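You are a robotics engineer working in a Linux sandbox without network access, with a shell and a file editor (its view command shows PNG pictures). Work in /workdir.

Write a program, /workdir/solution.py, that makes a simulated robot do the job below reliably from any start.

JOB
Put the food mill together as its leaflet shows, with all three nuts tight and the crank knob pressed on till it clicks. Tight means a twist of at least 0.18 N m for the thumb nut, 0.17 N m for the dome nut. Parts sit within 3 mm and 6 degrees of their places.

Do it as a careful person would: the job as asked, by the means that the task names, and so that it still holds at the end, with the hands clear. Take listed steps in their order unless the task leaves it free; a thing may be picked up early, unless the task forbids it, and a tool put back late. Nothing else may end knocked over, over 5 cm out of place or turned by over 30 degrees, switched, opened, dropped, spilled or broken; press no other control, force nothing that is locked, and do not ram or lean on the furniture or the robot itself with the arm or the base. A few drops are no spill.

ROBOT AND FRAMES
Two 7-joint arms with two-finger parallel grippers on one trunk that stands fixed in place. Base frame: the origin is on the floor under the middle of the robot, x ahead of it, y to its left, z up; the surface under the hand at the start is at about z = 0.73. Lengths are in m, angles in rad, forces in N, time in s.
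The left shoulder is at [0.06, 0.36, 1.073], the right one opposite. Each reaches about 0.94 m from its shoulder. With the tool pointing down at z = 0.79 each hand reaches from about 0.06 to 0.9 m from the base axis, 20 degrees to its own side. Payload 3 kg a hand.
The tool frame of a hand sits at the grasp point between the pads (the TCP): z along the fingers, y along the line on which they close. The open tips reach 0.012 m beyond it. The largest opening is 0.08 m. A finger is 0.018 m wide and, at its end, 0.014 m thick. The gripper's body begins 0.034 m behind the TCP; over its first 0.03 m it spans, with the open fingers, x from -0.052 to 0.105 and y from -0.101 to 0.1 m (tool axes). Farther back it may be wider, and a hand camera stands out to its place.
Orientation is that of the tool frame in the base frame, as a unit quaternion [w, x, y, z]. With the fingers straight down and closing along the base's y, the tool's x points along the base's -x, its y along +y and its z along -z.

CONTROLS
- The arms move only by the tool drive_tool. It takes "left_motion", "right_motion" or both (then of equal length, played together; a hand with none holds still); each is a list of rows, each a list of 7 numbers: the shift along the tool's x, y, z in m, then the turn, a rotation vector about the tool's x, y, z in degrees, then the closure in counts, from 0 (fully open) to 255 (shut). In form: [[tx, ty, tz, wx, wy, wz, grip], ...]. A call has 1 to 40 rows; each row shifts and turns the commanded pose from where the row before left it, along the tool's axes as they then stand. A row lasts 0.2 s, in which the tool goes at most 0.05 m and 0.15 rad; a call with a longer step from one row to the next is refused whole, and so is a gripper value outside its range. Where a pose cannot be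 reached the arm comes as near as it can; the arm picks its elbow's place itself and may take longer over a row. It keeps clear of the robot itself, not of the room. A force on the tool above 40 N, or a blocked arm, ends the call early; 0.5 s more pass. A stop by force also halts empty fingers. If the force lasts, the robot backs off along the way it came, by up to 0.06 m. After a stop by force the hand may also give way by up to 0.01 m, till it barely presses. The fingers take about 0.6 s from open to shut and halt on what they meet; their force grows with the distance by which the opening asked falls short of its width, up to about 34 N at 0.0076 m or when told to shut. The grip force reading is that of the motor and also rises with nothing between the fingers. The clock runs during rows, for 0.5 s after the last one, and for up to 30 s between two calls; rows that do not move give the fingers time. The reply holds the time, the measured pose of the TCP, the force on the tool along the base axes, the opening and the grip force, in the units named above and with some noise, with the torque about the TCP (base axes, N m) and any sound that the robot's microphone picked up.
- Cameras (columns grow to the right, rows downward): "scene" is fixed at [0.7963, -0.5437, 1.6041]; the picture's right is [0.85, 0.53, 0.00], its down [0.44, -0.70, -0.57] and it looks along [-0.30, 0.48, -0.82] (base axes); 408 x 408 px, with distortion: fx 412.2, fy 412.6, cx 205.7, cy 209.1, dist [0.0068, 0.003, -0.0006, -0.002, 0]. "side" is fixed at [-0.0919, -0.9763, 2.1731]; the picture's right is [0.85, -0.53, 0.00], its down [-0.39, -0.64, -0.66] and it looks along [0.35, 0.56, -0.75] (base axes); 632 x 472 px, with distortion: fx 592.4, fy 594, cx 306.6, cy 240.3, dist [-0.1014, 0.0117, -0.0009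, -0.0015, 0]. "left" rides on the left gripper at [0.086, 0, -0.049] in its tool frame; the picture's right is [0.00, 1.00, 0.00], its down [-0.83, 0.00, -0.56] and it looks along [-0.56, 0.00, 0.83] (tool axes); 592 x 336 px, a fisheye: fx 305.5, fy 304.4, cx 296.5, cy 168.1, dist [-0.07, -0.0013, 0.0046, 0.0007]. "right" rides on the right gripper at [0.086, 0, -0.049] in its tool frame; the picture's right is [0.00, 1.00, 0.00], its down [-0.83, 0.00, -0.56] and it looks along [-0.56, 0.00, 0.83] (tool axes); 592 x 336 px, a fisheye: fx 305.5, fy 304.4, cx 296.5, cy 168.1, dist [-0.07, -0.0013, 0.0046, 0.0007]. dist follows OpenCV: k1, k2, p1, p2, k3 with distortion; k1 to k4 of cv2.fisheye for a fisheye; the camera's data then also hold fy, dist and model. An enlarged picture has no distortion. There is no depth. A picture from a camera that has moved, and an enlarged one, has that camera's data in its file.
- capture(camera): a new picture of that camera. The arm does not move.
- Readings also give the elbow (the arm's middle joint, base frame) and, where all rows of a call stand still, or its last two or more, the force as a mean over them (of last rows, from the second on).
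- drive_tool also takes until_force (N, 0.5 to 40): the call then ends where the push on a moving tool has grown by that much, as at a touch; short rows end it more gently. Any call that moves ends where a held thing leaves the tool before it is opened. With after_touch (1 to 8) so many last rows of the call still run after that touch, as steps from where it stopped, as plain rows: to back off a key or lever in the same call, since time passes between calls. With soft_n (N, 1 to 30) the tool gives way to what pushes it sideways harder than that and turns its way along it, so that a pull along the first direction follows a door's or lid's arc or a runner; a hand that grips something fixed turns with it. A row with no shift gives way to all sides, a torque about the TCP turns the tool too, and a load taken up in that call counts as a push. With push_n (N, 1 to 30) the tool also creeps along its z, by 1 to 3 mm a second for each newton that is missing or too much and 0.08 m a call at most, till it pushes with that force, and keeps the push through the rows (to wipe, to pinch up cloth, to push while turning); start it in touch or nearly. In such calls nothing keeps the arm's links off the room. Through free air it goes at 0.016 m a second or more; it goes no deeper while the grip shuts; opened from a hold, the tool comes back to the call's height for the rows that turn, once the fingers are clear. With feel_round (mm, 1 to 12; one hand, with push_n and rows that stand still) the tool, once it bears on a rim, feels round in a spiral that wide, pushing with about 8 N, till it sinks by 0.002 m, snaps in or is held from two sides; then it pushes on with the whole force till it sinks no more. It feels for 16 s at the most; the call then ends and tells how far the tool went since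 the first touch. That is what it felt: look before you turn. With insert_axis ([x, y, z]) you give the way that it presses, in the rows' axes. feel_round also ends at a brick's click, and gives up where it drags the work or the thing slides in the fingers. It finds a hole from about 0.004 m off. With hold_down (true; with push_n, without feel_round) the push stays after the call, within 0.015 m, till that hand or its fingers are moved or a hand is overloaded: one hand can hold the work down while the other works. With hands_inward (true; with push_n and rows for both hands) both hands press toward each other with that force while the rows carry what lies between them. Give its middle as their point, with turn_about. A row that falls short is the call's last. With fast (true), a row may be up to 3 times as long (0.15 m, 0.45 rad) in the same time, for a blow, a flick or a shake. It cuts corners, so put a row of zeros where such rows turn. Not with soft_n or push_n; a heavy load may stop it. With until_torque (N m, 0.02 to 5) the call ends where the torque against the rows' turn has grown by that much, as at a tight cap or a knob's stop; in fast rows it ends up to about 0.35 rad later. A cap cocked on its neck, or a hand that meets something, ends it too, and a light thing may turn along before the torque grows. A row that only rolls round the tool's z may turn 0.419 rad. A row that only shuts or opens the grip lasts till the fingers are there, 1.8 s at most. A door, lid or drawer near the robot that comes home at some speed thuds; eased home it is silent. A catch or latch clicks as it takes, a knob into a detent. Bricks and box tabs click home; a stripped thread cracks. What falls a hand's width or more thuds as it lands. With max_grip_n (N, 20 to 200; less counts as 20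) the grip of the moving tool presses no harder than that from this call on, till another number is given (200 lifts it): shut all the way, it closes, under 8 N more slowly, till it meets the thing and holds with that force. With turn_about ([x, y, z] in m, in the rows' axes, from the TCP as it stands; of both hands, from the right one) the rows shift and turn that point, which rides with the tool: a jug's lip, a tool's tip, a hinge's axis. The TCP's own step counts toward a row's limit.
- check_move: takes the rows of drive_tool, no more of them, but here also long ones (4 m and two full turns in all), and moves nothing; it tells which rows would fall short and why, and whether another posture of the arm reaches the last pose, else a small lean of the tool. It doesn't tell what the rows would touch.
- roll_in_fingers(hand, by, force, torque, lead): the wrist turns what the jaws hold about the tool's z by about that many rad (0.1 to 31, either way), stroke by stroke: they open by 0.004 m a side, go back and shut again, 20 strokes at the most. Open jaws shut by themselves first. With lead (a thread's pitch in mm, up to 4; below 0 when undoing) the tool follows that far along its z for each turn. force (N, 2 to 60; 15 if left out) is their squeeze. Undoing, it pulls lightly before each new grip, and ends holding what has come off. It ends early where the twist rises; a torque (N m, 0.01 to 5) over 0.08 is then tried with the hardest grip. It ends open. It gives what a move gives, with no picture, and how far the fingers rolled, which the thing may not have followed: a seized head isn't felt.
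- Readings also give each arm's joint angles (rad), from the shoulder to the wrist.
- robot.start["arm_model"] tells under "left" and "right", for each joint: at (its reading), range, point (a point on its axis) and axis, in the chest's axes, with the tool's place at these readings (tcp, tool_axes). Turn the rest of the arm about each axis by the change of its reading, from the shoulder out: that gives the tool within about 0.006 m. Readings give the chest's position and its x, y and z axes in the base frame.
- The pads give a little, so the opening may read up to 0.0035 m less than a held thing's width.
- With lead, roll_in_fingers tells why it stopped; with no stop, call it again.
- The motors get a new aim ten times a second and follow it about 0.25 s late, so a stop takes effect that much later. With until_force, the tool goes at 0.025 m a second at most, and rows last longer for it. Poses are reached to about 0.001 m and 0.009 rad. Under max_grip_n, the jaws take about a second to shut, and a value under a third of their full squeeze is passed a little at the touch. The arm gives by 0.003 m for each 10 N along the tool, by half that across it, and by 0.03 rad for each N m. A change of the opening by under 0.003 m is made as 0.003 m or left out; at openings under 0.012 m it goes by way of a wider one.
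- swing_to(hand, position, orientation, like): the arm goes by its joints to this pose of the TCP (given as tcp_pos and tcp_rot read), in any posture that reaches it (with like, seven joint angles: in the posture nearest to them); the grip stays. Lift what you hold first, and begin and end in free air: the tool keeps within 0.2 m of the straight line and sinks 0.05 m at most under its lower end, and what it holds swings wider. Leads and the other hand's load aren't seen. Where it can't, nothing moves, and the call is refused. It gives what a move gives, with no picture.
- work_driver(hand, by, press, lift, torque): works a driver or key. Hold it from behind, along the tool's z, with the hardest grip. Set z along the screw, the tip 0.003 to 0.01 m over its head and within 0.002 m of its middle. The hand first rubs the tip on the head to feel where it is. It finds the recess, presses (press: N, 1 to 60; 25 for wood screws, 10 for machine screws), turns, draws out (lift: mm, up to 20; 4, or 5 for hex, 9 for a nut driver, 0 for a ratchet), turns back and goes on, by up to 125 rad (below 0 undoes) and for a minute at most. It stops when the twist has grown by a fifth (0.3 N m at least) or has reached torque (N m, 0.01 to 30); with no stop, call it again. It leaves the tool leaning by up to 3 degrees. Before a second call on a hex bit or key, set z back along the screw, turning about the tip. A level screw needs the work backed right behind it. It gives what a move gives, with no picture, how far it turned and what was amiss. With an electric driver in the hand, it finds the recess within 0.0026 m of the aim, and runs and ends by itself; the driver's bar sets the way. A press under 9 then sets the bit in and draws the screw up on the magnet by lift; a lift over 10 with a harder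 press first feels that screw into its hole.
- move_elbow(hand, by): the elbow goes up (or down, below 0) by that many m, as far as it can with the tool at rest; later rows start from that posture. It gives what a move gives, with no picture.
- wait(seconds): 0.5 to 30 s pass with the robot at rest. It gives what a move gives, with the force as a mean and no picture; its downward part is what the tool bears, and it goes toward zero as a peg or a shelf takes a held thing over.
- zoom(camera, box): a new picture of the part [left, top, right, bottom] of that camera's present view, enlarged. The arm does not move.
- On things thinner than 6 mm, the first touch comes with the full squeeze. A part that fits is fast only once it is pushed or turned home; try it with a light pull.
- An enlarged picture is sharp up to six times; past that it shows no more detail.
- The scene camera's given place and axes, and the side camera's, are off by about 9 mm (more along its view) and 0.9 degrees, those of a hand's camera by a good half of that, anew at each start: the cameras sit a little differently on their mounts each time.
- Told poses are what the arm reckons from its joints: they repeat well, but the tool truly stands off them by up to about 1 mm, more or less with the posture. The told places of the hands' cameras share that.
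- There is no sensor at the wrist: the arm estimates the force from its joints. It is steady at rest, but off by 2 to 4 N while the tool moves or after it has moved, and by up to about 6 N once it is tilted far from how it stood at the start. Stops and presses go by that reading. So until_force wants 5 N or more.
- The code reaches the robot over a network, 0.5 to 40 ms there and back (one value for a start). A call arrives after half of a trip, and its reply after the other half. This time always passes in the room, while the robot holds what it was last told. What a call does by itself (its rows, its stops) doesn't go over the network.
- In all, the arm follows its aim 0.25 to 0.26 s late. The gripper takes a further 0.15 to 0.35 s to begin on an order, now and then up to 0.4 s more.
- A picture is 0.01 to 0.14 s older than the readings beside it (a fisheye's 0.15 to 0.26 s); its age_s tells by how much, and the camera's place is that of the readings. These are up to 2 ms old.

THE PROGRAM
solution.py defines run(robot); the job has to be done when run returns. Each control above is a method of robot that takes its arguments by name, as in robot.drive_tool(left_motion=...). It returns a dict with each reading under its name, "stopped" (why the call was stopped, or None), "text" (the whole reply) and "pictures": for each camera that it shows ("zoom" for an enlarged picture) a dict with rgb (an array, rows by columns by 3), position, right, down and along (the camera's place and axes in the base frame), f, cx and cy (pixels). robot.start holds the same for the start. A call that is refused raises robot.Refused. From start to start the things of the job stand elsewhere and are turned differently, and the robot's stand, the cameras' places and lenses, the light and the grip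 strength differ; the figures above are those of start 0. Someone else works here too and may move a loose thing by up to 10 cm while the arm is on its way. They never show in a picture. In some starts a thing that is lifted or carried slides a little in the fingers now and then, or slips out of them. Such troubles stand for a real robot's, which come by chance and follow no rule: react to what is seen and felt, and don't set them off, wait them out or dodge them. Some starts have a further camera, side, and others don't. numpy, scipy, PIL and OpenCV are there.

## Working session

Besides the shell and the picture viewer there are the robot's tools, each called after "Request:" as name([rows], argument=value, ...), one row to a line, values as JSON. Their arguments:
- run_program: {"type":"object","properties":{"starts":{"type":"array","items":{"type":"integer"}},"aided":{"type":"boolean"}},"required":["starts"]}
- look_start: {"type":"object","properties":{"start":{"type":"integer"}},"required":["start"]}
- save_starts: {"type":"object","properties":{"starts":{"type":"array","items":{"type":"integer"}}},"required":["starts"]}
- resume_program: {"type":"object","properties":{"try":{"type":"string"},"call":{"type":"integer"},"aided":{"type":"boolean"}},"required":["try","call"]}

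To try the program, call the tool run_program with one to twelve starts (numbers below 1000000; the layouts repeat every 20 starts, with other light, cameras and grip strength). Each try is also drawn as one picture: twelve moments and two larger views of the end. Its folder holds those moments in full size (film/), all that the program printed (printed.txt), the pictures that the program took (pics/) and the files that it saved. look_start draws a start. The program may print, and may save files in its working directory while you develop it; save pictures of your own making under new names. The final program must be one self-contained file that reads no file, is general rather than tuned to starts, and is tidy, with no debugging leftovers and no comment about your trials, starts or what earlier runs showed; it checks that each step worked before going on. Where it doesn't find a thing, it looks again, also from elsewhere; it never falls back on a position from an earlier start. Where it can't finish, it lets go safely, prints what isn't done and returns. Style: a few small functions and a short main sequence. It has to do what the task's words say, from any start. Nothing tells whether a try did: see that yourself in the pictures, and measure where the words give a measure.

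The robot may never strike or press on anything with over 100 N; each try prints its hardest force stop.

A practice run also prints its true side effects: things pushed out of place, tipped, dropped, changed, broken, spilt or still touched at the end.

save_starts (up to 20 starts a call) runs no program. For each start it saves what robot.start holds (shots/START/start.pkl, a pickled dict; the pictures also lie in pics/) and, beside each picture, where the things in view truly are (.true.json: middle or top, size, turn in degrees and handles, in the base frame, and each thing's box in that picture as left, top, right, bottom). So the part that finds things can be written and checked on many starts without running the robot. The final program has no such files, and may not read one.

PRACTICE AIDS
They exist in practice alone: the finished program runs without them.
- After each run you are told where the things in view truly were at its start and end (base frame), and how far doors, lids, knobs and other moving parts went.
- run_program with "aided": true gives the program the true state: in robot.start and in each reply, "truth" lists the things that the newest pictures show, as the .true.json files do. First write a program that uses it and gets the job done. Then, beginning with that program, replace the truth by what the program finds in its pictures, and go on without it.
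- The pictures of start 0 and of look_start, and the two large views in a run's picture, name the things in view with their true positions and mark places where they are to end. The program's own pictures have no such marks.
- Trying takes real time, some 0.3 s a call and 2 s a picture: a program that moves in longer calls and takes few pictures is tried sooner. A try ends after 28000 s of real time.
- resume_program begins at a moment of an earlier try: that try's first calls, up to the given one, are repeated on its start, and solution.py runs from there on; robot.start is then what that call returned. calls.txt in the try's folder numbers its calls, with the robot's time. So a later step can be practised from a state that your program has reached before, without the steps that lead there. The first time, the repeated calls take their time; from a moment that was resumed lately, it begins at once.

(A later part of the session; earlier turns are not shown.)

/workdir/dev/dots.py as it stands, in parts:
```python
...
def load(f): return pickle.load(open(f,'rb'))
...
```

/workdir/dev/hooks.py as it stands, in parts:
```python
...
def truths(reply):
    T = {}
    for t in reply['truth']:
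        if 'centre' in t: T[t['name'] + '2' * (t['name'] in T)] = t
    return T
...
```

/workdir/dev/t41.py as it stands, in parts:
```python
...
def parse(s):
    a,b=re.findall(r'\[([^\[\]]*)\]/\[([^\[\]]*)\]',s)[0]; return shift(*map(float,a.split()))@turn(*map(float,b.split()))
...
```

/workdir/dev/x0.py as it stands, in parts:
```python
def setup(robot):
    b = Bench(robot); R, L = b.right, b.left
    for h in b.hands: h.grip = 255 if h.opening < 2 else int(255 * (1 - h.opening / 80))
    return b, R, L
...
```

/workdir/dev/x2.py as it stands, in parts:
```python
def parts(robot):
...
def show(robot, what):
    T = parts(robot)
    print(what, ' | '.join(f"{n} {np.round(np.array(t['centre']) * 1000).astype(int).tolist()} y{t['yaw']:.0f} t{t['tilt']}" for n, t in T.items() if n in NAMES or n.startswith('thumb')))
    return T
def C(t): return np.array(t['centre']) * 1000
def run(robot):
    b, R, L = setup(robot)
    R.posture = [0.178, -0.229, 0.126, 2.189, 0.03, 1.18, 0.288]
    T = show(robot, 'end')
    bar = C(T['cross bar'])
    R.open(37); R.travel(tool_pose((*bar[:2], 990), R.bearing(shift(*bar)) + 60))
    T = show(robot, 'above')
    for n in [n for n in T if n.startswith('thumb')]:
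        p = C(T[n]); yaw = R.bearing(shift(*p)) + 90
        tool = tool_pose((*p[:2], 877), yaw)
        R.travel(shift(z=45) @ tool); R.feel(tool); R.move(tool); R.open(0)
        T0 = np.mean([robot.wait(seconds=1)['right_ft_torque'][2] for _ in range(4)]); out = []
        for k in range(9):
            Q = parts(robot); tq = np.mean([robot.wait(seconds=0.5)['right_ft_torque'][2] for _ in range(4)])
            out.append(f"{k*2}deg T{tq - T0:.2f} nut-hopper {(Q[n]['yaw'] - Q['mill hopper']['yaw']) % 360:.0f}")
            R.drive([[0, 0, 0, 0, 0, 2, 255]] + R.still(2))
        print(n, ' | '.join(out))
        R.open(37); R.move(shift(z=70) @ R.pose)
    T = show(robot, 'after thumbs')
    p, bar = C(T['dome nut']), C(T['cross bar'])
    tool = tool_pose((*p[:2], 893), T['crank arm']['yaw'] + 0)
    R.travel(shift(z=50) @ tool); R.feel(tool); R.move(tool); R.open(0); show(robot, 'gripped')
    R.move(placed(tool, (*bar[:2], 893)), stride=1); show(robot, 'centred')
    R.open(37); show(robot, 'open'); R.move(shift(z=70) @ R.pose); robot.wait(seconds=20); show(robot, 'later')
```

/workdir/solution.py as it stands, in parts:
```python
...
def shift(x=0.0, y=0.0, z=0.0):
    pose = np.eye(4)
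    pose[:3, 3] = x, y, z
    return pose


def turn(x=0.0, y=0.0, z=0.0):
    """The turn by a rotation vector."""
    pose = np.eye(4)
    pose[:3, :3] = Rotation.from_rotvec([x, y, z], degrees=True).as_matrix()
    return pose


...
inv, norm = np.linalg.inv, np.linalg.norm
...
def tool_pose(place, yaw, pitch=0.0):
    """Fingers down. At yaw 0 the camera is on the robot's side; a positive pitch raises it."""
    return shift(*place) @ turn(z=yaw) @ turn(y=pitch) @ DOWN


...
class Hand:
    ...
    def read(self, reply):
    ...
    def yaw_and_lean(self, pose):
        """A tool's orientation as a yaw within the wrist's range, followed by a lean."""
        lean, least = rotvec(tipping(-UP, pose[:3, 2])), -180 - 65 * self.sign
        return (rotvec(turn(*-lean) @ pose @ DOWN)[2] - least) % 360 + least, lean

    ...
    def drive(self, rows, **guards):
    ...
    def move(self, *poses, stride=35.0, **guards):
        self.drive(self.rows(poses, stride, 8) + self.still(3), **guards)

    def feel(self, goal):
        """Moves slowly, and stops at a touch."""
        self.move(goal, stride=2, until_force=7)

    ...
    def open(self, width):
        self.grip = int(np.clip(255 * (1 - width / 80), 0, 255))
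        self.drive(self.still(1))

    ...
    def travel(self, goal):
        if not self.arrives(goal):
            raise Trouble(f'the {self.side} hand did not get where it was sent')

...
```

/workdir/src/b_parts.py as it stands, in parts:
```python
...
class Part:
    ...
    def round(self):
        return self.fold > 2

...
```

Request:
resume_program(try="055_start107", call=544, aided=true)

```text
start 107: the program ran to its end; ended at 2096 s after 170 calls; force stops 0; side effects: none; picture: runs/056_start107/film.png
truly, at the start (base frame, m): mill hopper middle [0.468, -0.178, 0.799], turned -90.0 degrees; sieve disc middle [0.575, 0.175, 0.757], turned 90.0 degrees; paddle rotor middle [0.575, 0.025, 0.797], turned -90.0 degrees; cross bar middle [0.475, 0.1, 0.751], turned -90.0 degrees; bearing bush middle [0.41, -0.01, 0.747], turned 90.0 degrees; crank arm middle [0.408, 0.24, 0.757], turned -54.0 degrees; thumb nut middle [0.339, 0.214, 0.747], turned 80.0 degrees; thumb nut middle [0.367, 0.139, 0.747], turned 81.0 degrees; dome nut middle [0.318, 0.001, 0.748], turned -152.0 degrees; crank knob middle [0.41, 0.055, 0.761], turned 90.0 degrees; shaker beaker middle [0.53, 0.32, 0.796], turned -90.0 degrees; sealing ring middle [0.427, 0.325, 0.75], turned 90.0 degrees; mill parts board middle [0.48, 0.1, 0.744], turned -90.0 degrees; shaker lid middle [0.427, 0.418, 0.766], turned 90.0 degrees; gravy shaker leaflet middle [0.844, 0.32, 0.863], turned -90.0 degrees; drying board middle [0.387, 0.37, 0.739], turned -90.0 degrees
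truly, at the end (base frame, m): mill hopper middle [0.466, -0.178, 0.799], turned -90.0 degrees; sieve disc middle [0.501, -0.178, 0.787], turned 73.0 degrees; paddle rotor middle [0.503, -0.178, 0.835], turned -96.0 degrees; cross bar middle [0.503, -0.177, 0.856], turned -90.0 degrees; bearing bush middle [0.504, -0.178, 0.861], turned -55.0 degrees; crank arm middle [0.539, -0.178, 0.882], turned 0.0 degrees; thumb nut middle [0.503, -0.078, 0.866], turned 35.0 degrees; thumb nut middle [0.501, -0.278, 0.866], turned 13.0 degrees; dome nut middle [0.506, -0.178, 0.887], turned 79.0 degrees; crank knob middle [0.574, -0.177, 0.896], turned 48.0 degrees; food mill leaflet middle [0.805, -0.126, 0.863], turned -95.0 degrees; goat cheese round middle [0.317, 0.623, 0.748], turned 90.0 degrees; wooden tray middle [0.46, -0.455, 0.747], turned -90.0 degrees; goat cheese round middle [0.317, 0.689, 0.748], turned 90.0 degrees; mill parts board middle [0.48, 0.1, 0.744], turned -90.0 degrees; lamb patty middle [0.417, 0.657, 0.747], turned 90.0 degrees
y79 t3 | crank knob [575, -176, 896] y48 t3
thumb nut -1 0deg T-0.02 nut-hopper 132 | 2deg T0.05 nut-hopper 133 | 4deg T-0.09 nut-hopper 133 | 6deg T-0.02 nut-hopper 133 | 8deg T0.10 nut-hopper 133 | 10deg T0.06 nut-hopper 132 | 12deg T0.09 nut-hopper 130 | 14deg T0.21 nut-hopper 128 | 16deg T0.15 nut-hopper 127
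thumb nut -3 0deg T-0.01 nut-hopper 110 | 2deg T-0.05 nut-hopper 110 | 4deg T-0.05 nut-hopper 110 | 6deg T-0.07 nut-hopper 110 | 8deg T0.01 nut-hopper 111 | 10deg T0.09 nut-hopper 110 | 12deg T0.08 nut-hopper 108 | 14deg T0.01 nut-hopper 107 | 16deg T0.00 nut-hopper 105
after thumbs mill hopper [466, -178, 799] y-90 t0 | sieve disc [501, -177, 787] y74 t0 | paddle rotor [503, -177, 835] y-95 t3 | cross bar [503, -177, 856] y-90 t0 | bearing bush [504, -177, 861] y-54 t3 | crank arm [539, -177, 882] y1 t3 | thumb nut -1 [503, -78, 866] y35 t0 | thumb nut -3 [501, -278, 866] y13 t0 | dome nut [506, -177, 887] y80 t3 | crank knob [574, -176, 896] y49 t3
gripped mill hopper [466, -178, 799] y-90 t0 | sieve disc [501, -177, 787] y74 t0 | paddle rotor [503, -177, 835] y-95 t3 | cross bar [503, -177, 856] y-90 t0 | bearing bush [504, -177, 861] y-55 t3 | crank arm [539, -176, 882] y1 t3 | thumb nut -1 [503, -78, 866] y35 t0 | thumb nut -3 [501, -278, 866] y13 t0 | dome nut [506, -177, 887] y80 t3 | crank knob [574, -176, 896] y48 t3
centred mill hopper [466, -178, 799] y-90 t0 | sieve disc [501, -178, 787] y73 t0 | paddle rotor [501, -178, 836] y-96 t2 | cross bar [503, -177, 856] y-90 t0 | bearing bush [502, -178, 860] y-54 t0 | crank arm [536, -177, 883] y0 t2 | thumb nut -1 [503, -78, 866] y35 t0 | thumb nut -3 [501, -278, 866] y13 t0 | dome nut [503, -177, 888] y79 t2 | crank knob [571, -177, 899] y47 t2
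open mill hopper [466, -178, 799] y-90 t0 | sieve disc [501, -178, 787] y73 t0 | paddle rotor [503, -178, 835] y-96 t3 | cross bar [503, -177, 856] y-90 t0 | bearing bush [504, -178, 861] y-55 t3 | crank arm [539, -178, 882] y0 t3 | thumb nut -1 [503, -78, 866] y35 t0 | thumb nut -3 [501, -278, 866] y13 t0 | dome nut [506, -178, 887] y79 t3 | crank knob [574, -177, 896] y48 t3
later mill hopper [466, -178, 799] y-90 t0 | sieve disc [501, -178, 787] y73 t0 | paddle rotor [503, -178, 835] y-96 t3 | cross bar [503, -177, 856] y-90 t0 | bearing bush [504, -178, 861] y-55 t3 | crank arm [539, -178, 882] y0 t3 | thumb nut -1 [503, -78, 866] y35 t0 | thumb nut -3 [501, -278, 866] y13 t0 | dome nut [506, -178, 887] y79 t3 | crank knob [574, -177, 896] y48 t3
```

```bash
cd /workdir && cut -c1-260 runs/034_start70/printed.txt | sed -n 6,16p; echo; cut -c1-330 runs/046_start76/printed.txt | tail -8; echo; grep -n "note" src/h_steps.py src/g_handling.py | grep -i "roll\|stroke"; for s in 105 116 119 109; do echo == $s; grep -iE "stroke|roll" runs/053_start$s/log.txt | grep -v " None" | cut -c1-200 | head -14; done
```

```text
soft [(79.0, [0.512, -0.133, 0.866]), (-70.0, [0.512, -0.333, 0.866]), (-90.0, [0.477, -0.233, 0.799])] 
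soft [(79.0, [0.512, -0.133, 0.866]), (-87.0, [0.512, -0.333, 0.866]), (-90.0, [0.477, -0.233, 0.799])] the twist at the wrist rose to
last [(78.0, [0.512, -0.134, 0.866]), (-91.0, [0.51, -0.334, 0.866]), (-91.0, [0.476, -0.233, 0.799])] 
hard [(79.0, [0.512, -0.134, 0.866]), (-101.0, [0.511, -0.334, 0.866]), (-90.0, [0.476, -0.234, 0.799])] 0.384 the twist at the wrist rose to None [-0.8 -0.7  0.1]
hard [(77.0, [0.515, -0.135, 0.866]), (-109.0, [0.509, -0.335, 0.866]), (-92.0, [0.476, -0.234, 0.799])] 0.908  None [-1.4 -0.4 -0.1]
hard [(77.0, [0.518, -0.136, 0.866]), (-113.0, [0.512, -0.336, 0.866]), (-92.0, [0.479, -0.234, 0.799])] 0.017 the twist at the wrist rose to None [-2.3  0.5 -0.1]
hard [(77.0, [0.521, -0.136, 0.866]), (-114.0, [0.512, -0.336, 0.866]), (-92.0, [0.481, -0.235, 0.799])] 0.017 the twist at the wrist rose to None [-1.1 -0.2 -0.6]
hard [(75.0, [0.526, -0.137, 0.866]), (-116.0, [0.512, -0.336, 0.866]), (-94.0, [0.484, -0.234, 0.799])] 0.017 the twist at the wrist rose to None [-1.6 -0.9  0. ]
time_s: 1154.9
left_tcp_pos: [0.3303, 0.5, 1.1]
left_tcp_rot: [0.0, 0.001, 1.0, -0.002]

hand [-0.6 -1.3 -0.8] nut [-1.  -1.3 -8.5] (array([ 617., -279.,  799.]), -92.0) None
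hand [-0.4 -1.7 -0.8] nut [-2.  -2.3 -9.5] (array([ 616., -280.,  799.]), -92.0) None
hand [-1.6 -1.5  0.1] nut [-2.  -2.3 -9.5] (array([ 616., -279.,  799.]), -92.0) None
hand [-1.3 -1.9 -0.6] nut [ -2.   -2.3 -10.5] (array([ 616., -280.,  799.]), -92.0) None
hand [-2.  -2.2 -1.5] nut [ -2.   -2.3 -11.5] (array([ 617., -280.,  799.]), -93.0) the twist at the wrist rose to the torque asked for
hand [-2.  -2.3 -0.2] nut [ -3.   -3.3 -11.5] (array([ 616., -280.,  799.]), -93.0) None
hand [-2.  -2.6  0. ] nut [ -3.   -3.3 -11.5] (array([ 616., -280.,  799.]), -93.0) None
hand [-1.6 -1.8  0.3] nut [ -3.   -3.3 -11.5] (array([ 616., -280.,  799.]), -93.0) None

src/h_steps.py:20:    note('rolled', hand.reply['fingers rolled'], torque, hand.pose[:3, 3] - tool[:3, 3], hand.stopped)
== 105
[1014] rolled 2.69 0.21 [ 0.1   0.3  -0.99] the twist at the wrist rose to the torque asked for
[1313] rolled 2.79 0.21 [ 0.5  -0.3  -1.06] the twist at the wrist rose to the torque asked for
[1810] rolled 0.47 0.21 [2.63 0.21 2.74] the arm has no room for the strokes
[2324] rolled 0.35 0.21 [-0.47 -0.79  0.04] the twist at the wrist rose to the torque asked for
== 116
[669] rolled 2.74 0.21 [ 0.1 -0.1 -1.1] the twist at the wrist rose to the torque asked for
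[944] rolled 2.79 0.21 [ 0.   -0.2   0.27] the twist at the wrist rose to the torque asked for
[1016] rolled 0.02 0.21 [-0.33  0.66  0.4 ] the twist at the wrist rose to the torque asked for
[1877] rolled 0.72 0.21 [-5.22 -0.63  0.24] the twist at the wrist rose to the torque asked for
== 119
[719] rolled 3.33 0.21 [-0.7   0.1  -0.46] the twist at the wrist rose to the torque asked for
[1002] rolled 2.79 0.21 [0.  0.  0.7] the twist at the wrist rose to the torque asked for
[2142] rolled 0.04 0.21 [ 0.22 -1.04 -0.07] the twist at the wrist rose to the torque asked for
== 109
[689] rolled 3.65 0.21 [0.8  0.4  0.46] the twist at the wrist rose to the torque asked for
[969] rolled 2.37 0.21 [ 0.2  -0.2  -0.71] the twist at the wrist rose to the torque asked for
[1888] rolled 0.80 0.21 [-0.28 -0.37 -0.24] the twist at the wrist rose to the torque asked for
```

```bash
cd /workdir && python3 - <<'P'
s=open('dev/x2.py').read(); s=s[:s.index('def run(robot)')]
open('dev/x2h.py','w').write(s)
open('dev/x3.py','w').write('''
def twist(robot, side='right', n=6):
    v = [robot.wait(seconds=0.5)[side + '_ft_torque'][2] for _ in range(n)]
    return np.mean(v), np.std(v)
def run(robot):
    b, R, L = setup(robot)
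    R.open(37); R.travel(tool_pose((503, -177, 990), 60))
    T = show(robot, 'above')
    (nr_, r), (nl_, l) = sorted(((n, C(T[n])) for n in T if n.startswith('thumb')), key=lambda p: p[1][1])
    tool = tool_pose((*r[:2], 877), 90)
    R.travel(shift(z=45) @ tool); R.feel(tool); R.move(tool); R.open(0)
    L.open(0); push = tool_pose((l[0] + 30, l[1], 875), -90)
    L.travel(shift(z=60) @ push); L.feel(push)
    T0, sd = twist(robot, n=10); print('zero', T0, sd)
    for k in range(0, 26):
        L.move(shift(*r) @ turn(z=k * 1.0) @ shift(*-r) @ push, stride=3)
        first = robot.wait(seconds=0.5)['right_ft_torque'][2] - T0
        tq, sd = twist(robot); Q = parts(robot)
        nut = min((t for n, t in Q.items() if n.startswith('thumb')), key=lambda t: norm(C(t) - r))
        print(k, f"first {first:.2f} T {tq - T0:.3f} sd {sd:.3f} nut {nut['yaw']} hopper {Q['mill hopper']['yaw']} rel {(nut['yaw'] - Q['mill hopper']['yaw']) % 360}", C(nut) - r, L.stopped, L.reply.get('heard'))
''')
P
cat src/*.py dev/hooks.py dev/x0.py dev/x2h.py dev/x3.py > solution.py && python3 -c "import ast;ast.parse(open('solution.py').read())"
```

```text
(no output)
```

Request:
resume_program(try="055_start107", call=544, aided=true)

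```text
start 107: the program ran to its end; ended at 2184 s after 281 calls; force stops 0; side effects: mill nut0 is still touched; mill nut1 is still touched; picture: runs/057_start107/film.png
truly, at the start (base frame, m): mill hopper middle [0.468, -0.178, 0.799], turned -90.0 degrees; sieve disc middle [0.575, 0.175, 0.757], turned 90.0 degrees; paddle rotor middle [0.575, 0.025, 0.797], turned -90.0 degrees; cross bar middle [0.475, 0.1, 0.751], turned -90.0 degrees; bearing bush middle [0.41, -0.01, 0.747], turned 90.0 degrees; crank arm middle [0.408, 0.24, 0.757], turned -54.0 degrees; thumb nut middle [0.339, 0.214, 0.747], turned 80.0 degrees; thumb nut middle [0.367, 0.139, 0.747], turned 81.0 degrees; dome nut middle [0.318, 0.001, 0.748], turned -152.0 degrees; crank knob middle [0.41, 0.055, 0.761], turned 90.0 degrees; shaker beaker middle [0.53, 0.32, 0.796], turned -90.0 degrees; sealing ring middle [0.427, 0.325, 0.75], turned 90.0 degrees; mill parts board middle [0.48, 0.1, 0.744], turned -90.0 degrees; shaker lid middle [0.427, 0.418, 0.766], turned 90.0 degrees; gravy shaker leaflet middle [0.844, 0.32, 0.863], turned -90.0 degrees; drying board middle [0.387, 0.37, 0.739], turned -90.0 degrees
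truly, at the end (base frame, m): mill hopper middle [0.428, -0.2, 0.799], turned -66.0 degrees; sieve disc middle [0.459, -0.185, 0.787], turned 98.0 degrees; paddle rotor middle [0.461, -0.184, 0.835], turned -69.0 degrees; cross bar middle [0.461, -0.185, 0.856], turned -66.0 degrees; bearing bush middle [0.462, -0.184, 0.861], turned -30.0 degrees; crank arm middle [0.494, -0.168, 0.882], turned 27.0 degrees; thumb nut middle [0.421, -0.094, 0.866], turned 66.0 degrees; thumb nut middle [0.501, -0.277, 0.866], turned 21.0 degrees; dome nut middle [0.464, -0.183, 0.887], turned 106.0 degrees; crank knob middle [0.525, -0.152, 0.896], turned 74.0 degrees; wooden tray middle [0.46, -0.455, 0.747], turned -90.0 degrees; mill parts board middle [0.48, 0.1, 0.744], turned -90.0 degrees; tea towel middle [0.438, -0.479, 0.759], its own corners [[0.588, -0.433, 0.737], [0.45, -0.457, 0.737], [0.318, -0.553, 0.748], [0.409, -0.492, 0.788]], 19% lying open; food mill leaflet middle [0.805, -0.126, 0.863], turned -95.0 degrees; shaker beaker middle [0.53, 0.32, 0.796], turned -90.0 degrees; sealing ring middle [0.425, 0.323, 0.75], turned 89.0 degrees
| bearing bush [504, -177, 861] y-54 t3 | crank arm [539, -177, 882] y0 t3 | thumb nut -1 [503, -78, 866] y42 t0 | thumb nut -3 [502, -278, 866] y19 t0 | dome nut [506, -177, 887] y79 t3 | crank knob [575, -176, 896] y48 t3
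zero 0.039 0.049284886121406433
0 first 0.07 T 0.034 sd 0.044 nut 19.0 hopper -90.0 rel 109.0 [-1.  0.  0.] None None
1 first 0.03 T -0.034 sd 0.043 nut 19.0 hopper -90.0 rel 109.0 [-1.  0.  0.] None None
2 first 0.14 T 0.008 sd 0.048 nut 19.0 hopper -90.0 rel 109.0 [-1.  0.  0.] None None
3 first 0.08 T 0.011 sd 0.066 nut 19.0 hopper -89.0 rel 108.0 [-1.  0.  0.] None None
4 first 0.05 T -0.011 sd 0.043 nut 20.0 hopper -88.0 rel 108.0 [-1.  0.  0.] None None
5 first 0.12 T -0.026 sd 0.021 nut 20.0 hopper -87.0 rel 107.0 [-1.  0.  0.] None None
6 first 0.05 T 0.004 sd 0.064 nut 20.0 hopper -85.0 rel 105.0 [-1.  0.  0.] None None
7 first 0.06 T -0.002 sd 0.039 nut 20.0 hopper -85.0 rel 105.0 [-1.  0.  0.] None None
8 first 0.03 T 0.013 sd 0.034 nut 20.0 hopper -84.0 rel 104.0 [-1.  1.  0.] None None
9 first 0.03 T 0.019 sd 0.037 nut 20.0 hopper -83.0 rel 103.0 [-1.  1.  0.] None None
10 first 0.21 T 0.116 sd 0.029 nut 20.0 hopper -81.0 rel 101.0 [-1.  1.  0.] None None
11 first 0.21 T 0.166 sd 0.034 nut 20.0 hopper -80.0 rel 100.0 [-1.  1.  0.] None None
12 first 0.26 T 0.189 sd 0.047 nut 21.0 hopper -79.0 rel 100.0 [-1.  1.  0.] None None
13 first 0.28 T 0.179 sd 0.037 nut 21.0 hopper -79.0 rel 100.0 [-1.  1.  0.] None None
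14 first 0.17 T 0.159 sd 0.043 nut 21.0 hopper -77.0 rel 98.0 [-1.  1.  0.] None None
15 first 0.12 T 0.144 sd 0.062 nut 21.0 hopper -76.0 rel 97.0 [-1.  1.  0.] None None
16 first 0.27 T 0.136 sd 0.061 nut 21.0 hopper -75.0 rel 96.0 [-1.  1.  0.] None None
17 first 0.07 T 0.091 sd 0.066 nut 21.0 hopper -74.0 rel 95.0 [-1.  1.  0.] None None
18 first 0.26 T 0.114 sd 0.049 nut 21.0 hopper -73.0 rel 94.0 [-1.  1.  0.] None None
19 first 0.22 T 0.113 sd 0.044 nut 21.0 hopper -73.0 rel 94.0 [-1.  1.  0.] None None
20 first 0.26 T 0.176 sd 0.075 nut 21.0 hopper -72.0 rel 93.0 [-1.  1.  0.] None None
21 first 0.22 T 0.109 sd 0.059 nut 21.0 hopper -70.0 rel 91.0 [-1.  1.  0.] None None
22 first 0.23 T 0.148 sd 0.057 nut 21.0 hopper -69.0 rel 90.0 [-1.  1.  0.] None None
23 first 0.20 T 0.173 sd 0.043 nut 21.0 hopper -68.0 rel 89.0 [-1.  1.  0.] None None
24 first 0.29 T 0.173 sd 0.047 nut 21.0 hopper -67.0 rel 88.0 [-1.  1.  0.] None None
25 first 0.22 T 0.191 sd 0.054 nut 21.0 hopper -66.0 rel 87.0 [-1.  1.  0.] None None
```

```bash
cd /workdir && cut -c1-200 runs/057_start107/printed.txt
```

```text
above mill hopper [467, -178, 799] y-90 t0 | sieve disc [501, -177, 787] y74 t0 | paddle rotor [503, -177, 835] y-95 t3 | cross bar [503, -178, 856] y-90 t0 | bearing bush [504, -177, 861] y-54 t3 | c
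zero 0.039 0.049284886121406433
0 first 0.07 T 0.034 sd 0.044 nut 19.0 hopper -90.0 rel 109.0 [-1.  0.  0.] None None
1 first 0.03 T -0.034 sd 0.043 nut 19.0 hopper -90.0 rel 109.0 [-1.  0.  0.] None None
2 first 0.14 T 0.008 sd 0.048 nut 19.0 hopper -90.0 rel 109.0 [-1.  0.  0.] None None
3 first 0.08 T 0.011 sd 0.066 nut 19.0 hopper -89.0 rel 108.0 [-1.  0.  0.] None None
4 first 0.05 T -0.011 sd 0.043 nut 20.0 hopper -88.0 rel 108.0 [-1.  0.  0.] None None
5 first 0.12 T -0.026 sd 0.021 nut 20.0 hopper -87.0 rel 107.0 [-1.  0.  0.] None None
6 first 0.05 T 0.004 sd 0.064 nut 20.0 hopper -85.0 rel 105.0 [-1.  0.  0.] None None
7 first 0.06 T -0.002 sd 0.039 nut 20.0 hopper -85.0 rel 105.0 [-1.  0.  0.] None None
8 first 0.03 T 0.013 sd 0.034 nut 20.0 hopper -84.0 rel 104.0 [-1.  1.  0.] None None
9 first 0.03 T 0.019 sd 0.037 nut 20.0 hopper -83.0 rel 103.0 [-1.  1.  0.] None None
10 first 0.21 T 0.116 sd 0.029 nut 20.0 hopper -81.0 rel 101.0 [-1.  1.  0.] None None
11 first 0.21 T 0.166 sd 0.034 nut 20.0 hopper -80.0 rel 100.0 [-1.  1.  0.] None None
12 first 0.26 T 0.189 sd 0.047 nut 21.0 hopper -79.0 rel 100.0 [-1.  1.  0.] None None
13 first 0.28 T 0.179 sd 0.037 nut 21.0 hopper -79.0 rel 100.0 [-1.  1.  0.] None None
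14 first 0.17 T 0.159 sd 0.043 nut 21.0 hopper -77.0 rel 98.0 [-1.  1.  0.] None None
15 first 0.12 T 0.144 sd 0.062 nut 21.0 hopper -76.0 rel 97.0 [-1.  1.  0.] None None
16 first 0.27 T 0.136 sd 0.061 nut 21.0 hopper -75.0 rel 96.0 [-1.  1.  0.] None None
17 first 0.07 T 0.091 sd 0.066 nut 21.0 hopper -74.0 rel 95.0 [-1.  1.  0.] None None
18 first 0.26 T 0.114 sd 0.049 nut 21.0 hopper -73.0 rel 94.0 [-1.  1.  0.] None None
19 first 0.22 T 0.113 sd 0.044 nut 21.0 hopper -73.0 rel 94.0 [-1.  1.  0.] None None
20 first 0.26 T 0.176 sd 0.075 nut 21.0 hopper -72.0 rel 93.0 [-1.  1.  0.] None None
21 first 0.22 T 0.109 sd 0.059 nut 21.0 hopper -70.0 rel 91.0 [-1.  1.  0.] None None
22 first 0.23 T 0.148 sd 0.057 nut 21.0 hopper -69.0 rel 90.0 [-1.  1.  0.] None None
23 first 0.20 T 0.173 sd 0.043 nut 21.0 hopper -68.0 rel 89.0 [-1.  1.  0.] None None
24 first 0.29 T 0.173 sd 0.047 nut 21.0 hopper -67.0 rel 88.0 [-1.  1.  0.] None None
25 first 0.22 T 0.191 sd 0.054 nut 21.0 hopper -66.0 rel 87.0 [-1.  1.  0.] None None
```

```bash
cd /workdir && python3 - <<'P'
import json,glob,numpy as np
for run in ('056','057'):
    fs=sorted(glob.glob(f'runs/{run}_start107/pics/*_right.json'))
    print(run,len(fs))
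    out=[]
    for f in fs:
        d=json.load(open(f)); 
        if 'right' in d: out.append('%s:%.1f'%(f.split('/')[-1][:4],np.degrees(np.arctan2(d['right'][1],d['right'][0]))))
    print(' '.join(out))
print(d.keys())
P
ls runs/056_start107/pics | head -20; cat runs/056_start107/printed.txt | cut -c1-700 | head -3
```

```text
056 25
599_:90.1 603_:172.3 613_:-147.8 620_:-149.3 627_:-151.5 634_:-153.2 641_:-155.2 648_:-156.9 655_:-159.0 662_:-160.8 669_:-162.9 686_:-169.1 693_:-171.3 700_:-173.0 707_:-175.2 714_:-176.7 721_:-178.5 728_:179.4 735_:177.4 742_:175.5 751_:172.9 757_:91.0 760_:91.5 763_:91.5 767_:91.5
057 27
602_:150.2 629_:180.0 639_:179.9 649_:180.0 659_:-180.0 669_:-180.0 679_:-180.0 689_:-180.0 699_:-180.0 709_:-179.9 719_:-179.9 729_:-179.9 739_:-179.9 749_:-179.9 759_:-179.9 769_:-179.9 779_:-179.9 789_:-179.9 799_:-179.9 809_:-179.9 819_:-179.9 829_:-179.9 839_:-179.9 849_:-179.8 859_:-179.8 869_:-179.9 879_:-179.8
dict_keys(['position', 'right', 'down', 'along', 'f', 'cx', 'cy', 'fy', 'dist', 'model', 'age_s'])
598_scene.json
598_scene.png
599_right.json
599_right.png
602_scene.json
602_scene.png
603_right.json
603_right.png
612_scene.json
612_scene.png
613_right.json
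613_right.png
619_scene.json
619_scene.png
620_right.json
620_right.png
626_scene.json
626_scene.png
627_right.json
627_right.png
end mill hopper [467, -178, 799] y-90 t0 | sieve disc [501, -177, 787] y74 t0 | paddle rotor [503, -177, 835] y-95 t3 | cross bar [503, -178, 856] y-90 t0 | bearing bush [504, -177, 861] y-54 t3 | crank arm [539, -177, 882] y0 t3 | thumb nut -1 [503, -78, 866] y42 t0 | thumb nut -3 [502, -278, 866] y19 t0 | dome nut [506, -177, 887] y79 t3 | crank knob [575, -176, 896] y48 t3
above mill hopper [467, -178, 799] y-90 t0 | sieve disc [501, -177, 787] y74 t0 | paddle rotor [503, -177, 835] y-95 t3 | cross bar [503, -178, 856] y-90 t0 | bearing bush [504, -177, 861] y-54 t3 | crank arm [539, -177, 882] y0 t3 | thumb nut -1 [503, -78, 866] y42 t0 | thumb nut -3 [502, -278, 866] y19 t0 | dome nut [506, -177, 887] y79 t3 | crank knob [575, -176, 896] y48 t3
thumb nut -1 0deg T-0.02 nut-hopper 132 | 2deg T0.05 nut-hopper 133 | 4deg T-0.09 nut-hopper 133 | 6deg T-0.02 nut-hopper 133 | 8deg T0.10 nut-hopper 133 | 10deg T0.06 nut-hopper 132 | 12deg T0.09 nut-hopper 130 | 14deg T0.21 nut-hopper 128 | 16deg T0.15 nut-hopper 127
```

```bash
cd /workdir && python3 - <<'P'
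import json,glob,numpy as np
fs=sorted(glob.glob(f'runs/057_start107/pics/*_right.json'))[1:]
D=[json.load(open(f)) for f in fs]
print(D[0])
y=np.array([np.arctan2(d['right'][1],d['right'][0])%(2*np.pi) for d in D]); 
for k,(d,a) in enumerate(zip(D,y)): print(k,'%.3f'%((a-y[0])/0.03), np.round((np.array(d['position'])-D[0]['position'])*1000,2))
P
grep -n "" runs/057_start107/calls.txt | sed -n 1,3p; ls runs/057_start107/pics | tail -3
```

```text
{'position': [0.5007, -0.3645, 0.9262], 'right': [-1.0, 0.0008, -0.0004], 'down': [0.0004, 0.8312, 0.556], 'along': [0.0008, 0.556, -0.8312], 'f': 305.5, 'cx': 296.5, 'cy': 168.1, 'fy': 304.4, 'dist': [-0.07, -0.0013, 0.0046, 0.0007], 'model': 'fisheye', 'age_s': 0.211}
0 0.000 [0. 0. 0.]
1 -0.003 [0. 0. 0.]
2 0.020 [ 0.2  0.3 -0.1]
3 0.037 [ 0.2  0.4 -0.1]
4 0.033 [0.2 0.3 0. ]
5 0.040 [ 0.3  0.5 -0.1]
6 0.040 [ 0.2  0.5 -0.1]
7 0.047 [ 0.3  0.4 -0.1]
8 0.067 [0.4 0.7 0. ]
9 0.073 [0.3 0.8 0. ]
10 0.080 [0.3 0.8 0. ]
11 0.077 [0.2 0.4 0. ]
12 0.077 [0.2 0.4 0. ]
13 0.080 [0.2 0.4 0. ]
14 0.100 [0.3 0.6 0. ]
15 0.110 [0.3 0.6 0. ]
16 0.100 [0.3 0.4 0.1]
17 0.103 [0.3 0.3 0.1]
18 0.100 [0.2 0.5 0. ]
19 0.107 [0.2 0.4 0. ]
20 0.110 [0.3 0.4 0.1]
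21 0.113 [0.2 0.5 0. ]
22 0.120 [0.2 0.6 0.1]
23 0.117 [0.2 0.3 0.1]
24 0.113 [0.1 0.2 0.2]
25 0.123 [0.2 0.2 0.2]
1:1 0.0 s zoom
2:2 0.1 s zoom
3:3 0.5 s zoom
878_scene.png
879_right.json
879_right.png
```

```bash
cd /workdir && cat > dev/x4.py <<'E'
def run(robot):
    b, R, L = setup(robot)
    R.open(37); R.travel(tool_pose((503, -177, 990), 60))
    T = parts(robot)
    r, l = sorted((C(T[n]) for n in T if n.startswith('thumb')), key=lambda p: p[1])
    place = np.array([*r[:2], 877.0])
    R.travel(shift(z=45) @ tool_pose(place, 120)); R.feel(tool_pose(place, 120))
    def rel():
        Q = {}
        for t in robot.capture(camera='right')['truth']:
            if t['name'] == 'mill hopper': h = t['yaw']
            if t['name'] == 'thumb nut' and norm(C(t) - place) < 40: n = t['yaw']; c = C(t)
        return (n - h) % 360, h, c
    def sweep(sign, shut):
        R.open(37); place[:2] = rel()[2][:2]
        R.move(tool_pose(place, 90 - sign * 30))
        if shut: R.open(0)
        out = []
        for k in range(10):
            v = []
            for j in range(4):
                R.drive([[0, 0, 0, 0, 0, -sign * 1.5, R.grip]]); v.append(R.reply['right_ft_torque'][2])
                if R.reply.get('heard'): print('HEARD', R.reply['heard'])
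            out.append((np.mean(v), *(rel()[:2] if shut else (0, 0))))
        return np.array(out)
    ref = {s: np.mean([sweep(s, False)[:, 0] for _ in range(2)], 0) for s in (-1, 1)}
    print('ref', ref); print('start', rel())
    for sign in (-1, 1, 1, 1, 1, -1, -1, -1, -1, -1):
        o = sweep(sign, True)
        print('cw ' if sign < 0 else 'ccw', ' '.join(f'{a:.0f}/{h:.0f}:{t - t0:+.2f}' for (t, a, h), t0 in zip(o, ref[sign])))
    R.open(37)
E
cat src/*.py dev/hooks.py dev/x0.py dev/x2h.py dev/x4.py > solution.py && python3 -c "import ast;ast.parse(open('solution.py').read())"
```

```text
(no output)
```

Request:
resume_program(try="055_start107", call=544, aided=true)

```text
start 107: the program ran to its end; ended at 2388 s after 720 calls; force stops 0; side effects: none; picture: runs/058_start107/film.png
truly, at the start (base frame, m): mill hopper middle [0.468, -0.178, 0.799], turned -90.0 degrees; sieve disc middle [0.575, 0.175, 0.757], turned 90.0 degrees; paddle rotor middle [0.575, 0.025, 0.797], turned -90.0 degrees; cross bar middle [0.475, 0.1, 0.751], turned -90.0 degrees; bearing bush middle [0.41, -0.01, 0.747], turned 90.0 degrees; crank arm middle [0.408, 0.24, 0.757], turned -54.0 degrees; thumb nut middle [0.339, 0.214, 0.747], turned 80.0 degrees; thumb nut middle [0.367, 0.139, 0.747], turned 81.0 degrees; dome nut middle [0.318, 0.001, 0.748], turned -152.0 degrees; crank knob middle [0.41, 0.055, 0.761], turned 90.0 degrees; shaker beaker middle [0.53, 0.32, 0.796], turned -90.0 degrees; sealing ring middle [0.427, 0.325, 0.75], turned 90.0 degrees; mill parts board middle [0.48, 0.1, 0.744], turned -90.0 degrees; shaker lid middle [0.427, 0.418, 0.766], turned 90.0 degrees; gravy shaker leaflet middle [0.844, 0.32, 0.863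], turned -90.0 degrees; drying board middle [0.387, 0.37, 0.739], turned -90.0 degrees
truly, at the end (base frame, m): mill hopper middle [0.465, -0.179, 0.799], turned -92.0 degrees; sieve disc middle [0.5, -0.18, 0.787], turned 72.0 degrees; paddle rotor middle [0.502, -0.18, 0.835], turned -94.0 degrees; cross bar middle [0.502, -0.18, 0.856], turned -92.0 degrees; bearing bush middle [0.503, -0.18, 0.861], turned -56.0 degrees; crank arm middle [0.538, -0.179, 0.882], turned 1.0 degrees; thumb nut middle [0.505, -0.08, 0.866], turned 41.0 degrees; thumb nut middle [0.497, -0.28, 0.866], turned -3.0 degrees; dome nut middle [0.505, -0.18, 0.887], turned 81.0 degrees; crank knob middle [0.573, -0.178, 0.896], turned 49.0 degrees; wooden tray middle [0.46, -0.455, 0.747], turned -90.0 degrees; tea towel middle [0.438, -0.479, 0.759], its own corners [[0.588, -0.433, 0.737], [0.45, -0.457, 0.737], [0.318, -0.553, 0.748], [0.409, -0.492, 0.788]], 19% lying open; food mill leaflet middle [0.805, -0.126, 0.863], turned -95.0 degrees; goat cheese round middle [0.317, 0.623, 0.748], turned 90.0 degrees; goat cheese round middle [0.317, 0.689, 0.748], turned 90.0 degrees; lamb patty middle [0.417, 0.657, 0.747], turned 90.0 degrees
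ref {-1: array([ 0.07,  0.04,  0.08,  0.07,  0.06,  0.03, -0.04, -0.02, -0.02, -0.02]), 1: array([ 0.07,  0.12,  0.09, -0.04, -0.01,  0.02, -0.03, -0.02, -0.02, -0.04])}
start (109.0, -90.0, array([ 502., -278.,  866.]))
cw  104/-90:+0.28 102/-90:+0.32 101/-90:+0.29 102/-91:+0.23 101/-90:+0.22 101/-90:+0.07 100/-90:+0.34 96/-91:+0.51 95/-91:+0.43 95/-91:+0.43
ccw 95/-91:-0.30 95/-91:-0.25 96/-91:-0.32 100/-91:-0.27 105/-91:-0.26 112/-91:-0.25 118/-91:-0.10 124/-91:-0.05 130/-91:+0.10 136/-91:+0.04
ccw 142/-91:-0.05 148/-91:-0.04 154/-91:-0.01 160/-91:+0.06 166/-91:+0.05 172/-91:-0.04 178/-91:-0.02 184/-91:+0.07 190/-91:+0.10 196/-91:+0.20
ccw 203/-91:-0.09 208/-91:-0.13 214/-91:-0.08 220/-91:+0.04 226/-91:-0.07 232/-91:-0.06 238/-91:-0.04 244/-91:-0.07 250/-91:-0.07 256/-91:-0.02
ccw 262/-91:-0.10 269/-91:-0.13 275/-91:-0.10 281/-91:+0.09 287/-91:-0.04 293/-91:-0.01 299/-91:+0.01 305/-91:-0.06 312/-91:-0.14 318/-91:-0.07
cw  311/-91:-0.05 305/-91:+0.09 300/-91:+0.08 294/-91:-0.05 288/-91:-0.06 282/-91:-0.10 276/-91:-0.02 270/-91:+0.05 264/-91:-0.06 258/-91:+0.03
cw  251/-91:-0.17 245/-91:-0.07 239/-91:-0.03 233/-91:+0.05 227/-91:+0.02 221/-91:-0.04 215/-91:-0.07 209/-91:-0.06 204/-91:-0.02 197/-91:+0.07
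cw  191/-92:-0.07 186/-92:-0.04 179/-92:-0.04 174/-92:-0.18 168/-92:-0.09 161/-92:-0.10 156/-92:+0.01 150/-92:-0.03 144/-92:+0.00 138/-92:+0.00
cw  132/-92:-0.04 127/-92:-0.01 121/-92:-0.02 116/-92:+0.08 111/-92:+0.18 106/-92:+0.33 101/-92:+0.43 97/-92:+0.47 95/-92:+0.43 95/-92:+0.27
cw  95/-92:+0.02 94/-92:+0.30 93/-92:+0.54 92/-92:+0.37 92/-92:+0.27 91/-92:+0.10 91/-92:+0.01 91/-92:+0.17 90/-92:+0.48 89/-92:+0.39
```

```bash
cd /workdir && cut -c1-260 runs/058_start107/printed.txt
```

```text
ref {-1: array([ 0.07,  0.04,  0.08,  0.07,  0.06,  0.03, -0.04, -0.02, -0.02, -0.02]), 1: array([ 0.07,  0.12,  0.09, -0.04, -0.01,  0.02, -0.03, -0.02, -0.02, -0.04])}
start (109.0, -90.0, array([ 502., -278.,  866.]))
cw  104/-90:+0.28 102/-90:+0.32 101/-90:+0.29 102/-91:+0.23 101/-90:+0.22 101/-90:+0.07 100/-90:+0.34 96/-91:+0.51 95/-91:+0.43 95/-91:+0.43
ccw 95/-91:-0.30 95/-91:-0.25 96/-91:-0.32 100/-91:-0.27 105/-91:-0.26 112/-91:-0.25 118/-91:-0.10 124/-91:-0.05 130/-91:+0.10 136/-91:+0.04
ccw 142/-91:-0.05 148/-91:-0.04 154/-91:-0.01 160/-91:+0.06 166/-91:+0.05 172/-91:-0.04 178/-91:-0.02 184/-91:+0.07 190/-91:+0.10 196/-91:+0.20
ccw 203/-91:-0.09 208/-91:-0.13 214/-91:-0.08 220/-91:+0.04 226/-91:-0.07 232/-91:-0.06 238/-91:-0.04 244/-91:-0.07 250/-91:-0.07 256/-91:-0.02
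ccw 262/-91:-0.10 269/-91:-0.13 275/-91:-0.10 281/-91:+0.09 287/-91:-0.04 293/-91:-0.01 299/-91:+0.01 305/-91:-0.06 312/-91:-0.14 318/-91:-0.07
cw  311/-91:-0.05 305/-91:+0.09 300/-91:+0.08 294/-91:-0.05 288/-91:-0.06 282/-91:-0.10 276/-91:-0.02 270/-91:+0.05 264/-91:-0.06 258/-91:+0.03
cw  251/-91:-0.17 245/-91:-0.07 239/-91:-0.03 233/-91:+0.05 227/-91:+0.02 221/-91:-0.04 215/-91:-0.07 209/-91:-0.06 204/-91:-0.02 197/-91:+0.07
cw  191/-92:-0.07 186/-92:-0.04 179/-92:-0.04 174/-92:-0.18 168/-92:-0.09 161/-92:-0.10 156/-92:+0.01 150/-92:-0.03 144/-92:+0.00 138/-92:+0.00
cw  132/-92:-0.04 127/-92:-0.01 121/-92:-0.02 116/-92:+0.08 111/-92:+0.18 106/-92:+0.33 101/-92:+0.43 97/-92:+0.47 95/-92:+0.43 95/-92:+0.27
cw  95/-92:+0.02 94/-92:+0.30 93/-92:+0.54 92/-92:+0.37 92/-92:+0.27 91/-92:+0.10 91/-92:+0.01 91/-92:+0.17 90/-92:+0.48 89/-92:+0.39
```

```bash
cd /workdir && sed -n 466,476p runs/055_start107/calls.txt && cat > dev/x5.py <<'E'
def run(robot):
    b, R, L = setup(robot)
    place, stop = R.pose[:3, 3].copy(), L.pose.copy(); mid = R.yaw_and_lean(R.pose)[0] - 30
    print(place, mid, L.pose[:3, 3])
    def rel():
        T = truths(robot.capture(camera='right')); y = lambda n: T[n]['yaw'] if n in T else np.nan
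        return (y('dome nut') - y('paddle rotor')) % 360, (y('crank arm') - y('paddle rotor') + 45) % 90 - 45
    def sweep(sign, shut):
        R.open(37); R.move(tool_pose(place, mid - sign * 30))
        if shut: R.open(0)
        out = []
        for k in range(10):
            v = []
            for j in range(4):
                R.drive([[0, 0, 0, 0, 0, -sign * 1.5, R.grip]]); v.append(R.reply['right_ft_torque'][2])
                if R.reply.get('heard'): print('HEARD', R.reply['heard'])
            out.append((np.mean(v), *(rel() if shut else (0, 0))))
        return np.array(out)
    def other_side(sign):
        R.open(37); L.move(stop @ shift(z=-60), stride=12)
        R.move(tool_pose(place, mid - sign * 24)); R.open(0); R.move(tool_pose(place, mid + sign * 24)); R.open(37)
        L.move(stop, stride=5, until_force=9)
    ref = {s: np.mean([sweep(s, False)[:, 0] for _ in range(2)], 0) for s in (-1, 1)}
    print('ref', ref); print('start', rel()); last = -1
    for sign in (-1, 1, 1, -1, -1, -1):
        if sign != last: other_side(last); last = sign
        o = sweep(sign, True)
        print('cw ' if sign < 0 else 'ccw', ' '.join(f'{a:.0f}/{h:.0f}:{t - t0:+.2f}' for (t, a, h), t0 in zip(o, ref[sign])))
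    R.open(37)
E
cat src/*.py dev/hooks.py dev/x0.py dev/x2h.py dev/x5.py > solution.py && python3 -c "import ast;ast.parse(open('solution.py').read())"
```

```text
466 1738.7 s roll_in_fingers
467 1741.0 s drive_tool
468 1748.2 s roll_in_fingers
469 1750.5 s drive_tool
470 1753.6 s drive_tool
471 1757.3 s drive_tool
472 1761.4 s drive_tool
473 1767.7 s swing_to
474 1769.0 s drive_tool
475 1769.9 s drive_tool
476 1774.8 s drive_tool
```

Request:
resume_program(try="055_start107", call=469, aided=true)

```text
start 107: the program ran to its end; ended at 2106 s after 502 calls; force stops 0; side effects: none; picture: runs/059_start107/film.png
truly, at the start (base frame, m): mill hopper middle [0.468, -0.178, 0.799], turned -90.0 degrees; sieve disc middle [0.575, 0.175, 0.757], turned 90.0 degrees; paddle rotor middle [0.575, 0.025, 0.797], turned -90.0 degrees; cross bar middle [0.475, 0.1, 0.751], turned -90.0 degrees; bearing bush middle [0.41, -0.01, 0.747], turned 90.0 degrees; crank arm middle [0.408, 0.24, 0.757], turned -54.0 degrees; thumb nut middle [0.339, 0.214, 0.747], turned 80.0 degrees; thumb nut middle [0.367, 0.139, 0.747], turned 81.0 degrees; dome nut middle [0.318, 0.001, 0.748], turned -152.0 degrees; crank knob middle [0.41, 0.055, 0.761], turned 90.0 degrees; shaker beaker middle [0.53, 0.32, 0.796], turned -90.0 degrees; sealing ring middle [0.427, 0.325, 0.75], turned 90.0 degrees; mill parts board middle [0.48, 0.1, 0.744], turned -90.0 degrees; shaker lid middle [0.427, 0.418, 0.766], turned 90.0 degrees; gravy shaker leaflet middle [0.844, 0.32, 0.863], turned -90.0 degrees; drying board middle [0.387, 0.37, 0.739], turned -90.0 degrees
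truly, at the end (base frame, m): mill hopper middle [0.461, -0.165, 0.799], turned -83.0 degrees; sieve disc middle [0.497, -0.161, 0.787], turned 85.0 degrees; paddle rotor middle [0.496, -0.161, 0.835], turned 72.0 degrees; cross bar middle [0.496, -0.16, 0.856], turned -83.0 degrees; bearing bush middle [0.496, -0.161, 0.86], turned -48.0 degrees; crank arm middle [0.461, -0.154, 0.882], turned 168.0 degrees; thumb nut middle [0.484, -0.062, 0.866], turned 49.0 degrees; thumb nut middle [0.507, -0.26, 0.866], turned 26.0 degrees; dome nut middle [0.494, -0.161, 0.887], turned -121.0 degrees; crank knob middle [0.41, 0.055, 0.761], turned 90.0 degrees; mill parts board middle [0.48, 0.1, 0.744], turned -90.0 degrees; food mill leaflet middle [0.805, -0.126, 0.863], turned -95.0 degrees; wooden tray middle [0.46, -0.455, 0.747], turned -90.0 degrees; tea towel middle [0.438, -0.479, 0.759], its own corners [[0.588, -0.433, 0.737], [0.45, -0.457, 0.737], [0.318, -0.553, 0.748], [0.409, -0.492, 0.788]], 19% lying open
[ 504.3 -179.2  893.1] 127.73977783825251 [ 456.1 -121.3  879.4]
ref {-1: array([-0.05, -0.06, -0.04, -0.03, -0.11, -0.07, -0.03, -0.02,  0.04,  0.07]), 1: array([-0.12,  0.01,  0.05, -0.05, -0.04, -0.  , -0.03, -0.03, -0.01, -0.03])}
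start (175.0, 6.0)
cw  174/6:+0.05 171/6:+0.27 167/6:+0.34 163/6:+0.47 161/6:+0.55 161/6:+0.45 162/7:+0.20 161/6:+0.03 162/7:+0.05 159/6:+0.30
ccw 160/6:+0.03 161/6:-0.32 165/6:-0.42 169/6:-0.39 173/6:-0.32 173/6:-0.20 173/6:-0.04 173/6:-0.04 173/6:-0.08 173/6:-0.32
ccw 173/6:-0.09 173/6:-0.05 173/6:-0.14 173/6:-0.21 173/6:-0.31 173/6:-0.26 173/6:-0.21 173/5:-0.28 173/6:+0.02 173/6:+0.05
cw  173/5:+0.09 171/5:+0.19 168/5:+0.35 167/6:+0.33 167/6:+0.09 166/6:+0.04 167/6:-0.12 167/6:-0.06 167/6:-0.17 167/6:-0.12
cw  167/6:+0.03 167/6:-0.01 167/6:-0.03 167/6:+0.06 167/6:+0.06 167/6:+0.09 167/6:+0.06 167/6:+0.08 167/6:-0.03 167/6:-0.11
cw  167/6:-0.06 167/6:-0.09 168/6:+0.06 167/6:+0.16 167/6:+0.32 167/6:+0.18 167/6:+0.02 167/5:+0.12 167/6:+0.04 168/6:-0.17
```

```bash
cd /workdir && cp dev/final_055.py solution.py; cut -c1-260 runs/059_start107/printed.txt
```

```text
[ 504.3 -179.2  893.1] 127.73977783825251 [ 456.1 -121.3  879.4]
ref {-1: array([-0.05, -0.06, -0.04, -0.03, -0.11, -0.07, -0.03, -0.02,  0.04,  0.07]), 1: array([-0.12,  0.01,  0.05, -0.05, -0.04, -0.  , -0.03, -0.03, -0.01, -0.03])}
start (175.0, 6.0)
cw  174/6:+0.05 171/6:+0.27 167/6:+0.34 163/6:+0.47 161/6:+0.55 161/6:+0.45 162/7:+0.20 161/6:+0.03 162/7:+0.05 159/6:+0.30
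ccw 160/6:+0.03 161/6:-0.32 165/6:-0.42 169/6:-0.39 173/6:-0.32 173/6:-0.20 173/6:-0.04 173/6:-0.04 173/6:-0.08 173/6:-0.32
ccw 173/6:-0.09 173/6:-0.05 173/6:-0.14 173/6:-0.21 173/6:-0.31 173/6:-0.26 173/6:-0.21 173/5:-0.28 173/6:+0.02 173/6:+0.05
cw  173/5:+0.09 171/5:+0.19 168/5:+0.35 167/6:+0.33 167/6:+0.09 166/6:+0.04 167/6:-0.12 167/6:-0.06 167/6:-0.17 167/6:-0.12
cw  167/6:+0.03 167/6:-0.01 167/6:-0.03 167/6:+0.06 167/6:+0.06 167/6:+0.09 167/6:+0.06 167/6:+0.08 167/6:-0.03 167/6:-0.11
cw  167/6:-0.06 167/6:-0.09 168/6:+0.06 167/6:+0.16 167/6:+0.32 167/6:+0.18 167/6:+0.02 167/5:+0.12 167/6:+0.04 168/6:-0.17
```

```bash
cd /workdir && cat > dev/x6.py <<'E'
def run(robot):
    b, R, L = setup(robot)
    tool = R.pose.copy()
    def rel():
        T = truths(robot.capture(camera='right')); y = lambda n: T[n]['yaw'] if n in T else np.nan
        return (y('dome nut') - y('paddle rotor')) % 360, (y('crank arm') - y('paddle rotor') + 45) % 90 - 45, C(T['dome nut']) - tool[:3, 3], y('mill hopper')
    print('start', rel())
    for k in range(4):
        r = R.read(robot.roll_in_fingers(hand='right', by=1.1, force=60, torque=0.35, lead=1)); R.grip = int(255 * (1 - R.opening / 80))
        print(k, r['fingers rolled'], r['strokes'], R.stopped, r.get('heard'), rel(), R.pose[:3, 3] - tool[:3, 3]); R.move(tool)
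    print(r['text'][-700:])
E
cat src/*.py dev/hooks.py dev/x0.py dev/x2h.py dev/x6.py > solution.py && python3 -c "import ast;ast.parse(open('solution.py').read())"; nproc
```

```text
2
```

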